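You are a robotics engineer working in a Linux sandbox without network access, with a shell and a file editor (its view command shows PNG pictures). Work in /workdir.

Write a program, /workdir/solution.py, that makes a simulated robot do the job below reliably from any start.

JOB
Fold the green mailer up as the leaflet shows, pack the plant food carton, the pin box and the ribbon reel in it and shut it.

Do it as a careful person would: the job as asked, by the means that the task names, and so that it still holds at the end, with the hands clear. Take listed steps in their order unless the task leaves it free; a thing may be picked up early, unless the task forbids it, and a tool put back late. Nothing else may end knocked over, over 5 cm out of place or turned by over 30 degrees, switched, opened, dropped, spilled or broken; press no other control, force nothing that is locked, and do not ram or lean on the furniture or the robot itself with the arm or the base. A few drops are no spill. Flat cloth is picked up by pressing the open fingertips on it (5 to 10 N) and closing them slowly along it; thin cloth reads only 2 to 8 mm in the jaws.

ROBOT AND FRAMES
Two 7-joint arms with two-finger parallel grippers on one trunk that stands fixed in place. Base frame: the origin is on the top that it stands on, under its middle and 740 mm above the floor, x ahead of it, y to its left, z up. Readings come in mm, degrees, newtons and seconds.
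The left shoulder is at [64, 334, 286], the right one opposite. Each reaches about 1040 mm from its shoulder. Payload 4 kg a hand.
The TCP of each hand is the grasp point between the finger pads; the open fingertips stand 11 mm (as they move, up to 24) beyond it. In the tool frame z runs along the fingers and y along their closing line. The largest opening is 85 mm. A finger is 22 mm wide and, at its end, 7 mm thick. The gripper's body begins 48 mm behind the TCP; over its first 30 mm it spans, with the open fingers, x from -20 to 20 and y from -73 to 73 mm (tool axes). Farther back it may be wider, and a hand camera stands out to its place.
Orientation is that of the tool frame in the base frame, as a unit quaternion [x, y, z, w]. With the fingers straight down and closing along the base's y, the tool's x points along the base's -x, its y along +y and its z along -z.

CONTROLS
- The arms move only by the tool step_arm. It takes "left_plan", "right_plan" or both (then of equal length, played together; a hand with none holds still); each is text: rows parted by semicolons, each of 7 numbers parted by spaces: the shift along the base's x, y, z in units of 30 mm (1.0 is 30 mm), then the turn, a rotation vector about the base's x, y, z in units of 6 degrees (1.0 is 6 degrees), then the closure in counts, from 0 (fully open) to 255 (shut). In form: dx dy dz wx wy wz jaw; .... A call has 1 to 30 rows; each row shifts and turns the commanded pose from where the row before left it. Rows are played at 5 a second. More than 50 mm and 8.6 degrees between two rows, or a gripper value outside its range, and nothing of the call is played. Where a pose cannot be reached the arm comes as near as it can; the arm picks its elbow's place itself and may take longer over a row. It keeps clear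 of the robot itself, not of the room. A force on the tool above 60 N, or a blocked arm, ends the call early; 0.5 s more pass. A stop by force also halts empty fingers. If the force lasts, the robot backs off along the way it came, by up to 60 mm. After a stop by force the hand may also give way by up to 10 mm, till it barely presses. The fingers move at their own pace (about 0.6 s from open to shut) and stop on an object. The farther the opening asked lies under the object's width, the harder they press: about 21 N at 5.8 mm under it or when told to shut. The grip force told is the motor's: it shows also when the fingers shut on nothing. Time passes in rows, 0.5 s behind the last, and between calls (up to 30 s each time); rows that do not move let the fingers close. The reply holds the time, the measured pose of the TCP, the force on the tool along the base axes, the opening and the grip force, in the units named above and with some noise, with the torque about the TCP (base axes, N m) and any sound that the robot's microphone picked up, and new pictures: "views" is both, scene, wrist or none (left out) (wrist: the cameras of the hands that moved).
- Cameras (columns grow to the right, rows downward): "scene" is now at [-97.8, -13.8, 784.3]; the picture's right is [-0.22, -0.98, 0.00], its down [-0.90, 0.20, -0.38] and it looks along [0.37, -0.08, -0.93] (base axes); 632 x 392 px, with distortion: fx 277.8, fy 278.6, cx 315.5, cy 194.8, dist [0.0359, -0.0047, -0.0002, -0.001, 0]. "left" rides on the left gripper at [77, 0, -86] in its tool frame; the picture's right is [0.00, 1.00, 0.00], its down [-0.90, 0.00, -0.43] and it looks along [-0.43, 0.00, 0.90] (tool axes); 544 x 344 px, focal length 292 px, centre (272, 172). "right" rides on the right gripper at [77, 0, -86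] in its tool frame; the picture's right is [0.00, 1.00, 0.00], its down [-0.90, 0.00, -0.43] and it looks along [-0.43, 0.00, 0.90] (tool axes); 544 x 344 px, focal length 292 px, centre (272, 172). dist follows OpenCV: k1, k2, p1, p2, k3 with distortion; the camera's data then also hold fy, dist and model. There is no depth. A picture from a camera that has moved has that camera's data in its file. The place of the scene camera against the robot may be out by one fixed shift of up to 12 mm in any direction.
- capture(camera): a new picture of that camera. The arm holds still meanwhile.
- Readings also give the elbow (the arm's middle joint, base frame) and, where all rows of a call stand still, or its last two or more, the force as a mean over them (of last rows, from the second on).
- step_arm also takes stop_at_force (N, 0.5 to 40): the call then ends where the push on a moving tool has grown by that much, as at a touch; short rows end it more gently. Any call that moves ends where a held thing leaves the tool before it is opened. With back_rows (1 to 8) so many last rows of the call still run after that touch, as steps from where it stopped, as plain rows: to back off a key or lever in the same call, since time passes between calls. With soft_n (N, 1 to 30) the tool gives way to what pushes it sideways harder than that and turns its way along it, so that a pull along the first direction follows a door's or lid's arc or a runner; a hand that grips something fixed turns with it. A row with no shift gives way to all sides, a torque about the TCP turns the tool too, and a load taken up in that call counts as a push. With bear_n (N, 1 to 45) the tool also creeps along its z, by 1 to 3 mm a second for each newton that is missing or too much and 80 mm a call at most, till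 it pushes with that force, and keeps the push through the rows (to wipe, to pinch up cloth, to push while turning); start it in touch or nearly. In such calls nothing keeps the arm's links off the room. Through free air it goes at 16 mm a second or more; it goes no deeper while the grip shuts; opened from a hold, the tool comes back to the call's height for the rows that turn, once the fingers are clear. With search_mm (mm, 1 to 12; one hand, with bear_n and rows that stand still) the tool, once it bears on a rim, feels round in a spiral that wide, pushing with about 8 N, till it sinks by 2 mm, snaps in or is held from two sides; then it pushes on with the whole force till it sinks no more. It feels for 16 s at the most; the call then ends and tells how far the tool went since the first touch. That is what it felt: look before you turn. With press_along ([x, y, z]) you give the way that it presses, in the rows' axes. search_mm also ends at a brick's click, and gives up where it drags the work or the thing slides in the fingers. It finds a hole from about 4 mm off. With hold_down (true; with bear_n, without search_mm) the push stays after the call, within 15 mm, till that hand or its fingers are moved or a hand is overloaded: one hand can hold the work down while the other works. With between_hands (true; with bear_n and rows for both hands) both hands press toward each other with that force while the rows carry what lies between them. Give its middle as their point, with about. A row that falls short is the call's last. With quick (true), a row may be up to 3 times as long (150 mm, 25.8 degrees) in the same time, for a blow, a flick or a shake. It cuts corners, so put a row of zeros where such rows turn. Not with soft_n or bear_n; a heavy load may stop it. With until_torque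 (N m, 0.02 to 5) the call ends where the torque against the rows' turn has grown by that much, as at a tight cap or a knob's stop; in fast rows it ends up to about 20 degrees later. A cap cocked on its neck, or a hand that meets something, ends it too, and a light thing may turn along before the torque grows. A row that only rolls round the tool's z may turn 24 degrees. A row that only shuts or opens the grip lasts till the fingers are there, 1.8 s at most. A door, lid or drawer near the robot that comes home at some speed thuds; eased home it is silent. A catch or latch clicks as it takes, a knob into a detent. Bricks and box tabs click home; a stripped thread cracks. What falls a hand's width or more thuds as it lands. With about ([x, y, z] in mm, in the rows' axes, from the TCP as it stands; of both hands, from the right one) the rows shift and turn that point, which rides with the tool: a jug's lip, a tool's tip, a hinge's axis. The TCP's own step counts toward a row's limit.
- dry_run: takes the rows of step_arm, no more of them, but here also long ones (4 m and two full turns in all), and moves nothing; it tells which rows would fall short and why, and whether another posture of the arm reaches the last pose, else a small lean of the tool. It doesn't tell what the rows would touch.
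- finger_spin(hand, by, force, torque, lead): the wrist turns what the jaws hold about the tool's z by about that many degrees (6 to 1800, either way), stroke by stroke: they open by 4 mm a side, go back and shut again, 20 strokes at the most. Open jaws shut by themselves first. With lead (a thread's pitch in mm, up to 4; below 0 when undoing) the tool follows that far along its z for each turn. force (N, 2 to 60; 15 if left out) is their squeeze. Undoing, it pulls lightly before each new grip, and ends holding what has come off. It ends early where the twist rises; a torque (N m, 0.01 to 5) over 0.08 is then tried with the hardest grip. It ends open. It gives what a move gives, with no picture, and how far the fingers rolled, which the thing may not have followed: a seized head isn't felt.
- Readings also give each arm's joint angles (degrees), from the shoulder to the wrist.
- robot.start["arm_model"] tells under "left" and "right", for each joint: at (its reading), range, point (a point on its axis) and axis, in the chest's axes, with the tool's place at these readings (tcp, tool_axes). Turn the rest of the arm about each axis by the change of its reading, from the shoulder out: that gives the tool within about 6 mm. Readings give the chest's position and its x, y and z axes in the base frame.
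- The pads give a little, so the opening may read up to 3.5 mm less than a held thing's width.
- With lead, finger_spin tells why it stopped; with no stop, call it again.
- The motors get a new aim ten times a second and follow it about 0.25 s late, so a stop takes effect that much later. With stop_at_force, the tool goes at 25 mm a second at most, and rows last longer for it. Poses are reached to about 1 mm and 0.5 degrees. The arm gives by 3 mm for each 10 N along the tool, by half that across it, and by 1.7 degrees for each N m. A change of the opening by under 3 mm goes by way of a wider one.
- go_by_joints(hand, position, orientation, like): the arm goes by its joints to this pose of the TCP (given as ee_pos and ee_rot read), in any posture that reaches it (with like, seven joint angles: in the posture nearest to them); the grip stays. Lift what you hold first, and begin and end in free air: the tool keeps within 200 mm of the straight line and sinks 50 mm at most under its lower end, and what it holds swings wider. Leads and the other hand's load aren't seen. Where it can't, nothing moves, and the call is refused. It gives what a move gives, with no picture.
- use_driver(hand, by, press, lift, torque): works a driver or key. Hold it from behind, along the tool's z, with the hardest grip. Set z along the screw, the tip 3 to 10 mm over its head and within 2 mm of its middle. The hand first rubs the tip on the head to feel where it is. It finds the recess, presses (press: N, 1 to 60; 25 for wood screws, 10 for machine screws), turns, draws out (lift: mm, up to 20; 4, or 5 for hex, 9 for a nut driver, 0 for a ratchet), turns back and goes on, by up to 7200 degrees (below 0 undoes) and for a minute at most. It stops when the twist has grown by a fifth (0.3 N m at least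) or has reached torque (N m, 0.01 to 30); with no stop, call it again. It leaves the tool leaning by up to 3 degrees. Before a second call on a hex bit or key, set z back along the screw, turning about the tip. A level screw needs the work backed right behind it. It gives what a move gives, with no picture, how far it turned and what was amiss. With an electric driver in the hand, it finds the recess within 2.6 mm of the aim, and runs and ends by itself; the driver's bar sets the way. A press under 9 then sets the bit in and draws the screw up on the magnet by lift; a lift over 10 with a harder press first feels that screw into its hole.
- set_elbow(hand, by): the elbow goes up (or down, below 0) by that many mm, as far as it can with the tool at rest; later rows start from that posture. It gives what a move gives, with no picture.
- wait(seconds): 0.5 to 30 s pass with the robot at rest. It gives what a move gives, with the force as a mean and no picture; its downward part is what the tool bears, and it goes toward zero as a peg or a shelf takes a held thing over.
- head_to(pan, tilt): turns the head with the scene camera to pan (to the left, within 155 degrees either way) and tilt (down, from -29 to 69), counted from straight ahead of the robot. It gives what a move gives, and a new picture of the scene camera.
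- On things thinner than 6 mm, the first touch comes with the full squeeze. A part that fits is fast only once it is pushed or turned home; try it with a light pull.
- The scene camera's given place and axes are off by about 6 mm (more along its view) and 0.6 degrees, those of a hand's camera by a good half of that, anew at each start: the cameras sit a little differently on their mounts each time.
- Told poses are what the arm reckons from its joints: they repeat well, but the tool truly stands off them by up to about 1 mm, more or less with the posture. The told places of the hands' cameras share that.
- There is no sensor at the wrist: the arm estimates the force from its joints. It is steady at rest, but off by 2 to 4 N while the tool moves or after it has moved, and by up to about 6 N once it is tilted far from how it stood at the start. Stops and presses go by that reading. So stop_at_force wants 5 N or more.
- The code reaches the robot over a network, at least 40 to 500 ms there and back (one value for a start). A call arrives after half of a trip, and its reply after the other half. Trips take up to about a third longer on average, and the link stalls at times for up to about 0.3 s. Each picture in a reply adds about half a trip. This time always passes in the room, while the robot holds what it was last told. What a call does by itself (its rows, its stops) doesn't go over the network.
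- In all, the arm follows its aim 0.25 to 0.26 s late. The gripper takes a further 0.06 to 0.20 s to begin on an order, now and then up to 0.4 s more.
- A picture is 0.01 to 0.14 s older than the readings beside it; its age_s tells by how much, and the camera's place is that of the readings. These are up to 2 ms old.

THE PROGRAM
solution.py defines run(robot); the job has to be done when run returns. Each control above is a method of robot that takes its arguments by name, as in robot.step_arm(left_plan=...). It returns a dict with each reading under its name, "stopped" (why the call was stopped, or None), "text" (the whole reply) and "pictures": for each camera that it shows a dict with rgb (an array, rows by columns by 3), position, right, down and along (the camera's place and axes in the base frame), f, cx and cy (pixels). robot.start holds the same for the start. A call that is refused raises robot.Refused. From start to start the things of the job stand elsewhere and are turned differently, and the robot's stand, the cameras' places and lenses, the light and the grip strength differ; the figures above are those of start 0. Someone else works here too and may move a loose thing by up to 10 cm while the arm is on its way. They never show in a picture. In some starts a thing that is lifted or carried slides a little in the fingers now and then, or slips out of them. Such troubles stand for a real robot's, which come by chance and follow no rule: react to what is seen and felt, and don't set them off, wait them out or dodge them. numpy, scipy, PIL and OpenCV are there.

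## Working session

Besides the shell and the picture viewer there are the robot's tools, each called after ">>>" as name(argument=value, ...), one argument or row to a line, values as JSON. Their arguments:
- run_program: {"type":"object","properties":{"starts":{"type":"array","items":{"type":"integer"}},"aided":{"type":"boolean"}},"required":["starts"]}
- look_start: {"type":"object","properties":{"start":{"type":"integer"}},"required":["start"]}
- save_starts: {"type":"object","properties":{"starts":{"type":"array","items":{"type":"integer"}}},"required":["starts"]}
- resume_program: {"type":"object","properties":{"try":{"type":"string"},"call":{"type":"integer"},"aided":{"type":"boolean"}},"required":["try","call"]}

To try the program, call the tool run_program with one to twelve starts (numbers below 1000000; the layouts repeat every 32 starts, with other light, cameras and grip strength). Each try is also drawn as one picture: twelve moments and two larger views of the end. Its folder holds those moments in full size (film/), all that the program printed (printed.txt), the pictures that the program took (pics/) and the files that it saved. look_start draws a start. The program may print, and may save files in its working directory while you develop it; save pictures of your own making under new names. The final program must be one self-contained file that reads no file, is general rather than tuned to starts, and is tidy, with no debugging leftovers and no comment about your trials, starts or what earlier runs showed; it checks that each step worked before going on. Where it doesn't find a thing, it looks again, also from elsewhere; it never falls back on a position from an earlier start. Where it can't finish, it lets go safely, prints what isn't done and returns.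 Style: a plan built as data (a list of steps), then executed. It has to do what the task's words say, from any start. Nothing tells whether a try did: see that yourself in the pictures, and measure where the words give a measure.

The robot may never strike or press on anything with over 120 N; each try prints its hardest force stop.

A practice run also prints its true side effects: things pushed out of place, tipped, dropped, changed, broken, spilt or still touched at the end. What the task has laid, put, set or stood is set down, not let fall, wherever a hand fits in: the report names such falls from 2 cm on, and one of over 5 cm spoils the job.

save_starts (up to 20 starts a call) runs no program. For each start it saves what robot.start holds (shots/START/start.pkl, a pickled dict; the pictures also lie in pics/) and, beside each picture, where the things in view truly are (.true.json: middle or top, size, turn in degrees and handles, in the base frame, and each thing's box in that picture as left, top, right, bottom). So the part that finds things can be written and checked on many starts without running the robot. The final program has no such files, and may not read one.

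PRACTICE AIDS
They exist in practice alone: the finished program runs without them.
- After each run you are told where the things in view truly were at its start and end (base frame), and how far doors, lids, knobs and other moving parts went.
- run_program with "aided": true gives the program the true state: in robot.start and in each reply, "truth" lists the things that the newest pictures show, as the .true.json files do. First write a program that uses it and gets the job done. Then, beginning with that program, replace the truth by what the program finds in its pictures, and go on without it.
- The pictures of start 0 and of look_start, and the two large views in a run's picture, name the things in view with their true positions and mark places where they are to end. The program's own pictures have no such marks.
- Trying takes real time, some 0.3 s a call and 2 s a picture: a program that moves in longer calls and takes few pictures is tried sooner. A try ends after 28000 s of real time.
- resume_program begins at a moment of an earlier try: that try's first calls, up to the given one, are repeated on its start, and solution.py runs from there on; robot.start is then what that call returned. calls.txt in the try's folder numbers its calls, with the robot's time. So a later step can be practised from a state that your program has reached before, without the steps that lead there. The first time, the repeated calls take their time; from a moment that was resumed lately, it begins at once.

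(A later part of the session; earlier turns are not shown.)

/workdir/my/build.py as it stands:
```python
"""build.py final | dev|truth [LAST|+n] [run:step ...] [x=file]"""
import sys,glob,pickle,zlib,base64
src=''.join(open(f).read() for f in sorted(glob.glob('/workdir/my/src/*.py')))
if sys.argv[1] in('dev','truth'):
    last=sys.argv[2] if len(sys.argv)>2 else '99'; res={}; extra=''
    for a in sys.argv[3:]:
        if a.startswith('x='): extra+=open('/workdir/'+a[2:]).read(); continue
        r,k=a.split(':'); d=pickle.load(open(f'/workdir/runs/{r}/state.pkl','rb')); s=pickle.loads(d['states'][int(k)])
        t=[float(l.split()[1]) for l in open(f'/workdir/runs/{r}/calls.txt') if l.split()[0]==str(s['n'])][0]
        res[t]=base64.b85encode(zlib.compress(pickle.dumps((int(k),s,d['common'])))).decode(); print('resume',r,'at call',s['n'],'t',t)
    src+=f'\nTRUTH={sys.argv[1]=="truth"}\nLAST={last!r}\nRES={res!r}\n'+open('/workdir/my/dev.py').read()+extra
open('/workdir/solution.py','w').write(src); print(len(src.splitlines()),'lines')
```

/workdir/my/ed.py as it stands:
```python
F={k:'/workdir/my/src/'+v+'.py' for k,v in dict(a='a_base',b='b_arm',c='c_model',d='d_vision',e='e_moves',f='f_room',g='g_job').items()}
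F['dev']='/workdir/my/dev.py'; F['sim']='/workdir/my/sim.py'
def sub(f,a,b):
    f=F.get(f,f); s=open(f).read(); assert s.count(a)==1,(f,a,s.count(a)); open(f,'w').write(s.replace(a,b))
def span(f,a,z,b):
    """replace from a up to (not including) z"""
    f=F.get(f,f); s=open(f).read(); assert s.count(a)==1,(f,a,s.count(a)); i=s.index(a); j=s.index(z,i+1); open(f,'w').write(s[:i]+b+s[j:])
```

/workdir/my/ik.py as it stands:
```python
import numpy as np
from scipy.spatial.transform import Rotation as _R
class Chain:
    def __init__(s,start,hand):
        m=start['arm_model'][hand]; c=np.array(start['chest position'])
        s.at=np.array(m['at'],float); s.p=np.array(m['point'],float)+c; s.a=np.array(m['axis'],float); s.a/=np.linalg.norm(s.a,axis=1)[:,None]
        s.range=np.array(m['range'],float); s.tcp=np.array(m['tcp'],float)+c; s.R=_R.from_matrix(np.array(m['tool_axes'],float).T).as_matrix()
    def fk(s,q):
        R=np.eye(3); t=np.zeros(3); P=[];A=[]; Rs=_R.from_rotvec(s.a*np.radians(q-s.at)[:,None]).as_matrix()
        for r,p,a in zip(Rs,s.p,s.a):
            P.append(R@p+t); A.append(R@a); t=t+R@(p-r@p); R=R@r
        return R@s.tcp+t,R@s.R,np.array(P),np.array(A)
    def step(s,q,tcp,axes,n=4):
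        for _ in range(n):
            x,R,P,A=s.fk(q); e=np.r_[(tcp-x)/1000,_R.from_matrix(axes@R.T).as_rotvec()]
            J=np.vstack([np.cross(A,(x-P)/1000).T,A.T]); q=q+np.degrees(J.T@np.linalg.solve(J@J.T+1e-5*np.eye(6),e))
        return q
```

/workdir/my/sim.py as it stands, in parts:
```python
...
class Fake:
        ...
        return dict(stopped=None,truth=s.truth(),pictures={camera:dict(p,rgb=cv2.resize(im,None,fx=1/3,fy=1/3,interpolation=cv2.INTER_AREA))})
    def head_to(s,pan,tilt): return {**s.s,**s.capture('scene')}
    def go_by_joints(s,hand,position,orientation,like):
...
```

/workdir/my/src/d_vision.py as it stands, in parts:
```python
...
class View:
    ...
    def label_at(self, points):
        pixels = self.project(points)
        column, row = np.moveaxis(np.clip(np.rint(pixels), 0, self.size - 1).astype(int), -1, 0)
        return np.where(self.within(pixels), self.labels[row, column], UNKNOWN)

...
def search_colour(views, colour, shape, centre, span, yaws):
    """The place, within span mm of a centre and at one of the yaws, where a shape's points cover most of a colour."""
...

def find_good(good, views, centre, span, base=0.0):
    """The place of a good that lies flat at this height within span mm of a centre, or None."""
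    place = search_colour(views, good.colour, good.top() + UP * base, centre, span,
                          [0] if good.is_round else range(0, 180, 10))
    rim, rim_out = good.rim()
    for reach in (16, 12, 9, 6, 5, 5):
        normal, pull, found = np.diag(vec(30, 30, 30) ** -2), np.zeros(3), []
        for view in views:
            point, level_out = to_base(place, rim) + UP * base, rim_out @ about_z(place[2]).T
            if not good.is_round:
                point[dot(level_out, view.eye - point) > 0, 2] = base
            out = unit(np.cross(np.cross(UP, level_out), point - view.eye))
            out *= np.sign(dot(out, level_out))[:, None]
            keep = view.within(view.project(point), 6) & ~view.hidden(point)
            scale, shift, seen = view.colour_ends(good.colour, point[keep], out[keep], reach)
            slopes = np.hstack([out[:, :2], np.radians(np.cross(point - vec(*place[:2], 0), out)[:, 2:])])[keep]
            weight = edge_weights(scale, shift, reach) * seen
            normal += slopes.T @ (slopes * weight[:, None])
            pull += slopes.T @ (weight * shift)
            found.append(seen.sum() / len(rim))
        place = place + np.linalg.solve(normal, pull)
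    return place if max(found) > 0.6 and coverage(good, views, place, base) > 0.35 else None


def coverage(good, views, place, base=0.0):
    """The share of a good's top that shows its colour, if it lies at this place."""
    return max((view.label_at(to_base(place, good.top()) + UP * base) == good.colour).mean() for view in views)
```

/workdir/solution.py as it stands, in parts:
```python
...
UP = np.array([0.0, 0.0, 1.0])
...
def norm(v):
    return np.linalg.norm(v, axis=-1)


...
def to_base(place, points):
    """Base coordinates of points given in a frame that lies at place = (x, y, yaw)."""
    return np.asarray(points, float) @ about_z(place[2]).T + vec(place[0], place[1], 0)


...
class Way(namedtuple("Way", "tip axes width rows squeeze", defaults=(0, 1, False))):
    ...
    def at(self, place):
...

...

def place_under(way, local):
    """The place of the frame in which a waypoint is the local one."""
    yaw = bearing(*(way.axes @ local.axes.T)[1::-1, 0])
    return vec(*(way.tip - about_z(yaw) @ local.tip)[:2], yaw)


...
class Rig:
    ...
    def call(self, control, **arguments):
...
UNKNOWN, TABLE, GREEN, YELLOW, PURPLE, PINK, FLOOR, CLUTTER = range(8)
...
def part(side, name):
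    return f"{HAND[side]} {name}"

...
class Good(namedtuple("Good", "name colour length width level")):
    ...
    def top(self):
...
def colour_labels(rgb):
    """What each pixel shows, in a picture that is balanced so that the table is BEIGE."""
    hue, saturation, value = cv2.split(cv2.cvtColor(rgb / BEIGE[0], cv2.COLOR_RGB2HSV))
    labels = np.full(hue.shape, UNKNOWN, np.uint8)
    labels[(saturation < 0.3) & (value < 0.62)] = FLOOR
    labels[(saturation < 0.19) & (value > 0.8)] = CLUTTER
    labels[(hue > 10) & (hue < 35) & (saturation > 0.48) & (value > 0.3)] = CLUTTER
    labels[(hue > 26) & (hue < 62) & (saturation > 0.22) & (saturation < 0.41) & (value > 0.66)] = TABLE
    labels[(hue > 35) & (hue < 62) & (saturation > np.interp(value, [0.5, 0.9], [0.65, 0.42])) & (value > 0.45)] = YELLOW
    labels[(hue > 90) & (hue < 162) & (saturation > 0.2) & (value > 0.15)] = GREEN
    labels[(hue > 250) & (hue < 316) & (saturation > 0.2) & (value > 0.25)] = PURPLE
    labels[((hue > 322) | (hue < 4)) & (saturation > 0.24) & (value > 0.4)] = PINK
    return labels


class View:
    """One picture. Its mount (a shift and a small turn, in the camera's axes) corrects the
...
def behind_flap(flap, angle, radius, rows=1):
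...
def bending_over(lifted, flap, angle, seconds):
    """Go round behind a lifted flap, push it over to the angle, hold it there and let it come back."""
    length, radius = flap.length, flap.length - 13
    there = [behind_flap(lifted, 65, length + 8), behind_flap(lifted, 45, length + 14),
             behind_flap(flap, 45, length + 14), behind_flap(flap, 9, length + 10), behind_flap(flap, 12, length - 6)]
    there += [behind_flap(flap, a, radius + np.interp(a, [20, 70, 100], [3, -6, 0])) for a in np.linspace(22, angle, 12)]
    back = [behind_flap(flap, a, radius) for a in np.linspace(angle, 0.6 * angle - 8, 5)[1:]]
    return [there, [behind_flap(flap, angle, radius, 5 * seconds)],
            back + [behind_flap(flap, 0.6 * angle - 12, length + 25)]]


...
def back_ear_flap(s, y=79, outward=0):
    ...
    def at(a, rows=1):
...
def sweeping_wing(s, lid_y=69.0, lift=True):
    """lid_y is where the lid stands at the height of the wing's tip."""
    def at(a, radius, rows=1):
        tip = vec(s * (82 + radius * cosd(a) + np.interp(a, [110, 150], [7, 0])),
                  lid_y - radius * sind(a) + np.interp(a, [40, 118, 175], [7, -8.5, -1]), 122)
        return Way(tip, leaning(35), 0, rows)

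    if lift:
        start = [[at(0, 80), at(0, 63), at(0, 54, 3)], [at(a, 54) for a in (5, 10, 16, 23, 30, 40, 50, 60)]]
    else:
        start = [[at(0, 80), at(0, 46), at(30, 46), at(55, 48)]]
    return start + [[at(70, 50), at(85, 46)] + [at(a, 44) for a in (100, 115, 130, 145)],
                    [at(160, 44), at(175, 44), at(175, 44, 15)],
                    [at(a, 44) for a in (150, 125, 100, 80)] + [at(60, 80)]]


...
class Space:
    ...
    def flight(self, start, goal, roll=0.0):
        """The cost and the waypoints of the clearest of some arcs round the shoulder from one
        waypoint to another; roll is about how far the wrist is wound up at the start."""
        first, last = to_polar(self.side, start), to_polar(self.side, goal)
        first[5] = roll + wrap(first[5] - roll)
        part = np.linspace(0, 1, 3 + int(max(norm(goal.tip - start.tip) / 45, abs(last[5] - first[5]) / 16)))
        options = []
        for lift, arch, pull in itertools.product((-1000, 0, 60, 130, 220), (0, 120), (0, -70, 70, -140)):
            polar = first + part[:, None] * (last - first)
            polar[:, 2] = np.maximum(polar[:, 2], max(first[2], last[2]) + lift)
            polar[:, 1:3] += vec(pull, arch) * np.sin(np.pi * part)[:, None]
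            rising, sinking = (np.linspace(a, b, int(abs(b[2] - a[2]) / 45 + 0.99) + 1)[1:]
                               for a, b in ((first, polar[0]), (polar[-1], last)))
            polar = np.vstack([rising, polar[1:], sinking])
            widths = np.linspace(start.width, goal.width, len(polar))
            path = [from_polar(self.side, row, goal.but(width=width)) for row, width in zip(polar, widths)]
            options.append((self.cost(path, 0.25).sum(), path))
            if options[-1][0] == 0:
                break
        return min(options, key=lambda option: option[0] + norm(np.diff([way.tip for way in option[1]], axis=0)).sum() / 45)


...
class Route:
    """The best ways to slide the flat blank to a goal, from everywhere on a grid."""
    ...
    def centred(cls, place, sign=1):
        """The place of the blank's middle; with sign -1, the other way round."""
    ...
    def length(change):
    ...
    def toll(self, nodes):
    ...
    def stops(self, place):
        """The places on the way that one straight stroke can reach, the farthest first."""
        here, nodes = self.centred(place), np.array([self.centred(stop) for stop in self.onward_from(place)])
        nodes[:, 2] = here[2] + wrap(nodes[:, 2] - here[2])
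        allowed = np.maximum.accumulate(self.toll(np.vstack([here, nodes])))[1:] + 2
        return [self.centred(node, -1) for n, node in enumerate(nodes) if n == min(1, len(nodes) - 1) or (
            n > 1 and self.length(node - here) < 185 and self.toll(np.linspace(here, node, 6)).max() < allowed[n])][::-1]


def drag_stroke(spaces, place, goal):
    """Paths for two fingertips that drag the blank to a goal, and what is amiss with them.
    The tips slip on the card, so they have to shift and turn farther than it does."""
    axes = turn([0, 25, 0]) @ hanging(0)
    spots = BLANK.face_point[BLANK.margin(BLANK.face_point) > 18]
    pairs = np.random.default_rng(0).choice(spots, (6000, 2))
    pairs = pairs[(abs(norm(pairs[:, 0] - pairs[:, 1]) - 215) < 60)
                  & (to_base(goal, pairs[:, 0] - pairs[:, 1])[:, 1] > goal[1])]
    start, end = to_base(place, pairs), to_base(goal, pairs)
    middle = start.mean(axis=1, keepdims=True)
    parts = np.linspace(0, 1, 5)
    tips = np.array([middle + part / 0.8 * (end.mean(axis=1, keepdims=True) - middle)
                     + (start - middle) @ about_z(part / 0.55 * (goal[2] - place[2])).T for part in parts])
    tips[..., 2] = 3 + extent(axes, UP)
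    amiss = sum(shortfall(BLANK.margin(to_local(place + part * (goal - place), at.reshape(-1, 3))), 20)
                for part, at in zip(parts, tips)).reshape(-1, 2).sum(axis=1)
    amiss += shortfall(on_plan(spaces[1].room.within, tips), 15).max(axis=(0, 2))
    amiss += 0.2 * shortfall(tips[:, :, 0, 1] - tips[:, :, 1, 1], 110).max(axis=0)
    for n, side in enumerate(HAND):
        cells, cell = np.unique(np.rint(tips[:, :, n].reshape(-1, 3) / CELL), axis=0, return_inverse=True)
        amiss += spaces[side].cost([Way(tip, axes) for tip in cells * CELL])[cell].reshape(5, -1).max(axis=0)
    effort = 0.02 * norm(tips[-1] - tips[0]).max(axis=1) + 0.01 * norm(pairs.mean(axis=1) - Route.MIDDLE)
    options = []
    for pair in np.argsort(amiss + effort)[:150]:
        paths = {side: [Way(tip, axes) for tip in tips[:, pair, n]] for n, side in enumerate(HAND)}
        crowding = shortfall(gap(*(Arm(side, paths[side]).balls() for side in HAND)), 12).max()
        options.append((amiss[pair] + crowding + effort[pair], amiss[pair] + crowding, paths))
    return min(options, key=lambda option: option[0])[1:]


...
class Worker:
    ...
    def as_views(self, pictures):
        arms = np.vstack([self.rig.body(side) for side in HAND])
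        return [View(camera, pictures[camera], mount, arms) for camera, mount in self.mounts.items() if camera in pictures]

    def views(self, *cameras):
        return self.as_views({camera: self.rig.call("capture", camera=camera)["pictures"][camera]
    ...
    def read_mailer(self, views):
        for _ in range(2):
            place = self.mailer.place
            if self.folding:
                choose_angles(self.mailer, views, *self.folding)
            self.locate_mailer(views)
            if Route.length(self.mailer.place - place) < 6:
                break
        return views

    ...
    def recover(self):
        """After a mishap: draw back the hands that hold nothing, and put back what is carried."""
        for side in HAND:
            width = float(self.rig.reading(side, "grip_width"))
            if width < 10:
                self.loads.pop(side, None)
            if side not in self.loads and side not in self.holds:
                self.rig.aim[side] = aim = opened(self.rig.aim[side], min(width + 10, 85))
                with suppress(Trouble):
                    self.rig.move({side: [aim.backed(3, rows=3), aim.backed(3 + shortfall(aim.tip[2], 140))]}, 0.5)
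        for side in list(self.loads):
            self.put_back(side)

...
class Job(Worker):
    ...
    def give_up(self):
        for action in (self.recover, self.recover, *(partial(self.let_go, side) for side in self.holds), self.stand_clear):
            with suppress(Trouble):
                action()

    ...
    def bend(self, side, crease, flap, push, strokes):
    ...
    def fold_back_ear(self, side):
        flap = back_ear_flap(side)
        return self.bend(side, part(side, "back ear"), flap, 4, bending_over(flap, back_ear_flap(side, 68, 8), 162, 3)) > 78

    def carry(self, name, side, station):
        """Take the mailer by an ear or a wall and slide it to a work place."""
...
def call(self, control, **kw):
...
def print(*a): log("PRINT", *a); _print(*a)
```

View /workdir/my/a.png

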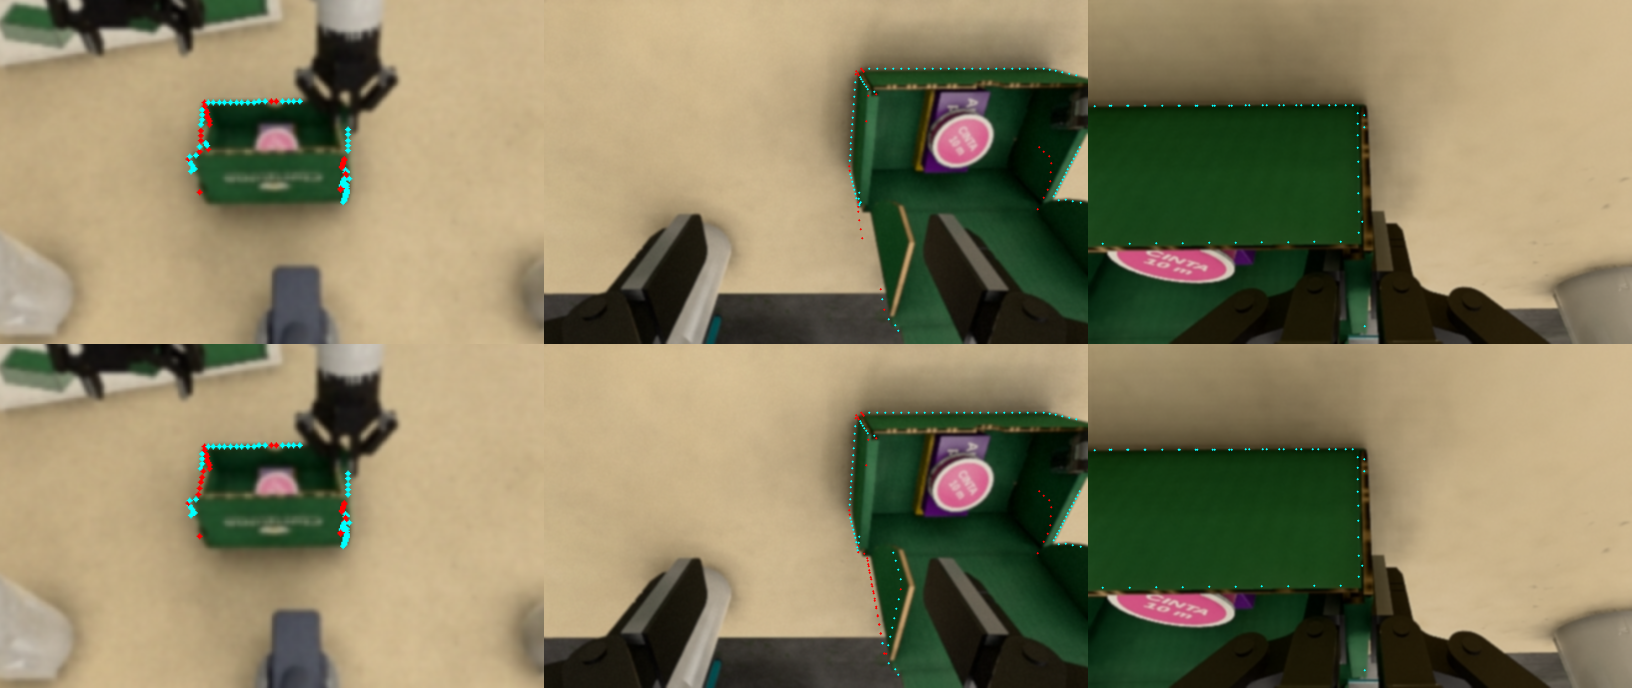

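```bash
cd /workdir && python3 - <<'E'
import sys; sys.path.insert(0,'/workdir/my')
from ed import *
sub('g','if Route.length(self.mailer.place - place) < 6:','if Route.length(self.mailer.place - place) < 1.5:')
sub('e','at(175, 44), at(175, 44, 15)]','at(175, 44), at(175, 44, 7)]')
sub('d','''def find_good(good, views, centre, span, base=0.0):
    """The place of a good that lies flat at this height within span mm of a centre, or None."""
    place = search_colour(views, good.colour, good.top() + UP * base, centre, span,
                          [0] if good.is_round else range(0, 180, 10))''','''def find_good(good, views, centre, span):
    """The place of a good that lies flat on the bench within span mm of a centre, or None."""
    place = search_colour(views, good.colour, good.top(), centre, span, [0] if good.is_round else range(0, 180, 10))''')
sub('d','to_base(place, rim) + UP * base, rim_out','to_base(place, rim), rim_out')
sub('d','> 0, 2] = base','> 0, 2] = 0')
span('d','    return place if max(found) > 0.6 and coverage','good.colour).mean() for view in views)\n','''    covered = max((view.label_at(to_base(place, good.top())) == ''')
sub('d','good.colour).mean() for view in views)\n','good.colour).mean() for view in views)\n    return place if max(found) > 0.6 and covered > 0.35 else None\n')
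sub('g','''put back what is carried."""
''','''put back what is carried."""
        self.rig.call("wait", seconds=0.5)
''')
sub('sim','    def head_to(s,pan,tilt)','    def wait(s,seconds): return dict(s.s,stopped=None)\n    def head_to(s,pan,tilt)')
E
grep -n "coverage\|find_good(" my/src/*.py; tail -8 my/src/d_vision.py; awk 'length>120 {print FILENAME":"FNR": "length}' my/src/*.py; python3 my/build.py final; python3 -m pyflakes solution.py 2>&1 | head
```

```text
my/src/d_vision.py:212:def find_good(good, views, centre, span):
my/src/g_job.py:122:            places = {good: find_good(good, views, vec(200, 0), 800) for good in missing}
my/src/g_job.py:277:        seen = find_good(good, self.views(HAND[side]), place, 140)
            normal += slopes.T @ (slopes * weight[:, None])
            pull += slopes.T @ (weight * shift)
            found.append(seen.sum() / len(rim))
        place = place + np.linalg.solve(normal, pull)
    covered = max((view.label_at(to_base(place, good.top())) == good.colour).mean() for view in views)
    return place if max(found) > 0.6 and covered > 0.35 else None


my/src/d_vision.py:25: 121
my/src/e_moves.py:61: 121
my/src/f_room.py:120: 124
my/src/f_room.py:196: 121
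my/src/g_job.py:67: 123
my/src/g_job.py:400: 123
my/src/g_job.py:563: 124
2010 lines
python3.13: No module named pyflakes
```

```bash
cd /workdir && python3 - <<'E'
import sys; sys.path.insert(0,'/workdir/my')
from ed import *
sub('d','''    labels[(hue > 35) & (hue < 62) & (saturation > np.interp(value, [0.5, 0.9], [0.65, 0.42])) & (value > 0.45)] = YELLOW
''','''    vivid = saturation > np.interp(value, [0.5, 0.9], [0.65, 0.42])
    labels[(hue > 35) & (hue < 62) & vivid & (value > 0.45)] = YELLOW
''')
sub('e','''    there += [behind_flap(flap, a, radius + np.interp(a, [20, 70, 100], [3, -6, 0])) for a in np.linspace(22, angle, 12)]
''','''    there += [behind_flap(flap, a, radius + np.interp(a, [20, 70, 100], [3, -6, 0]))
              for a in np.linspace(22, angle, 12)]
''')
sub('f','''        return min(options, key=lambda option: option[0] + norm(np.diff([way.tip for way in option[1]], axis=0)).sum() / 45)
''','''        return min(options, key=lambda option: option[0] + path_length(option[1]) / 45)
''')
sub('a','''def place_under(way, local):''','''def path_length(ways):
    return norm(np.diff([way.tip for way in ways], axis=0)).sum()


def place_under(way, local):''')
span('f','        return [self.centred(node, -1) for n, node in enumerate(nodes) if n == min','\n\ndef drag_stroke','''        straight = [node for node, limit in zip(nodes[2:], allowed[2:])
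                    if self.length(node - here) < 185 and self.toll(np.linspace(here, node, 6)).max() < limit]
        return [self.centred(node, -1) for node in straight[::-1] + [nodes[:2][-1]]]
''')
sub('g','''        return [View(camera, pictures[camera], mount, arms) for camera, mount in self.mounts.items() if camera in pictures]
''','''        return [View(camera, pictures[camera], mount, arms)
                for camera, mount in self.mounts.items() if camera in pictures]
''')
sub('g','''        for action in (self.recover, self.recover, *(partial(self.let_go, side) for side in self.holds), self.stand_clear):
''','''        letting_go = [partial(self.let_go, side) for side in self.holds]
        for action in (self.recover, self.recover, *letting_go, self.stand_clear):
''')
sub('g','''        flap = back_ear_flap(side)
        return self.bend(side, part(side, "back ear"), flap, 4, bending_over(flap, back_ear_flap(side, 68, 8), 162, 3)) > 78
''','''        flap = back_ear_flap(side)
        strokes = bending_over(flap, back_ear_flap(side, 68, 8), 162, 3)
        return self.bend(side, part(side, "back ear"), flap, 4, strokes) > 78
''')
E
awk 'length>120 {print FILENAME":"FNR": "length}' my/src/*.py; python3 my/build.py final; python3 - <<'E'
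import ast,re
src=open('/workdir/solution.py').read(); t=ast.parse(src)
names=[n.name for n in ast.walk(t) if isinstance(n,(ast.FunctionDef,ast.ClassDef))]+[x.id for n in t.body if isinstance(n,ast.Assign) for tg in n.targets for x in ast.walk(tg) if isinstance(x,ast.Name)]
print([n for n in names if len(re.findall(r'\b'+n+r'\b',src))<2])
E
(OMP_NUM_THREADS=1 python3 my/sim.py 4 & OMP_NUM_THREADS=1 python3 my/sim.py 1; wait)
```

```text
2020 lines
['run', '__getitem__']
1 step 24 calls 372 J 29 t 628 cpu 19 parks 2 {'0strainT': 13, '0roomT': 47}
4 step 24 calls 389 J 29 t 688 cpu 22 parks 2 {}
```

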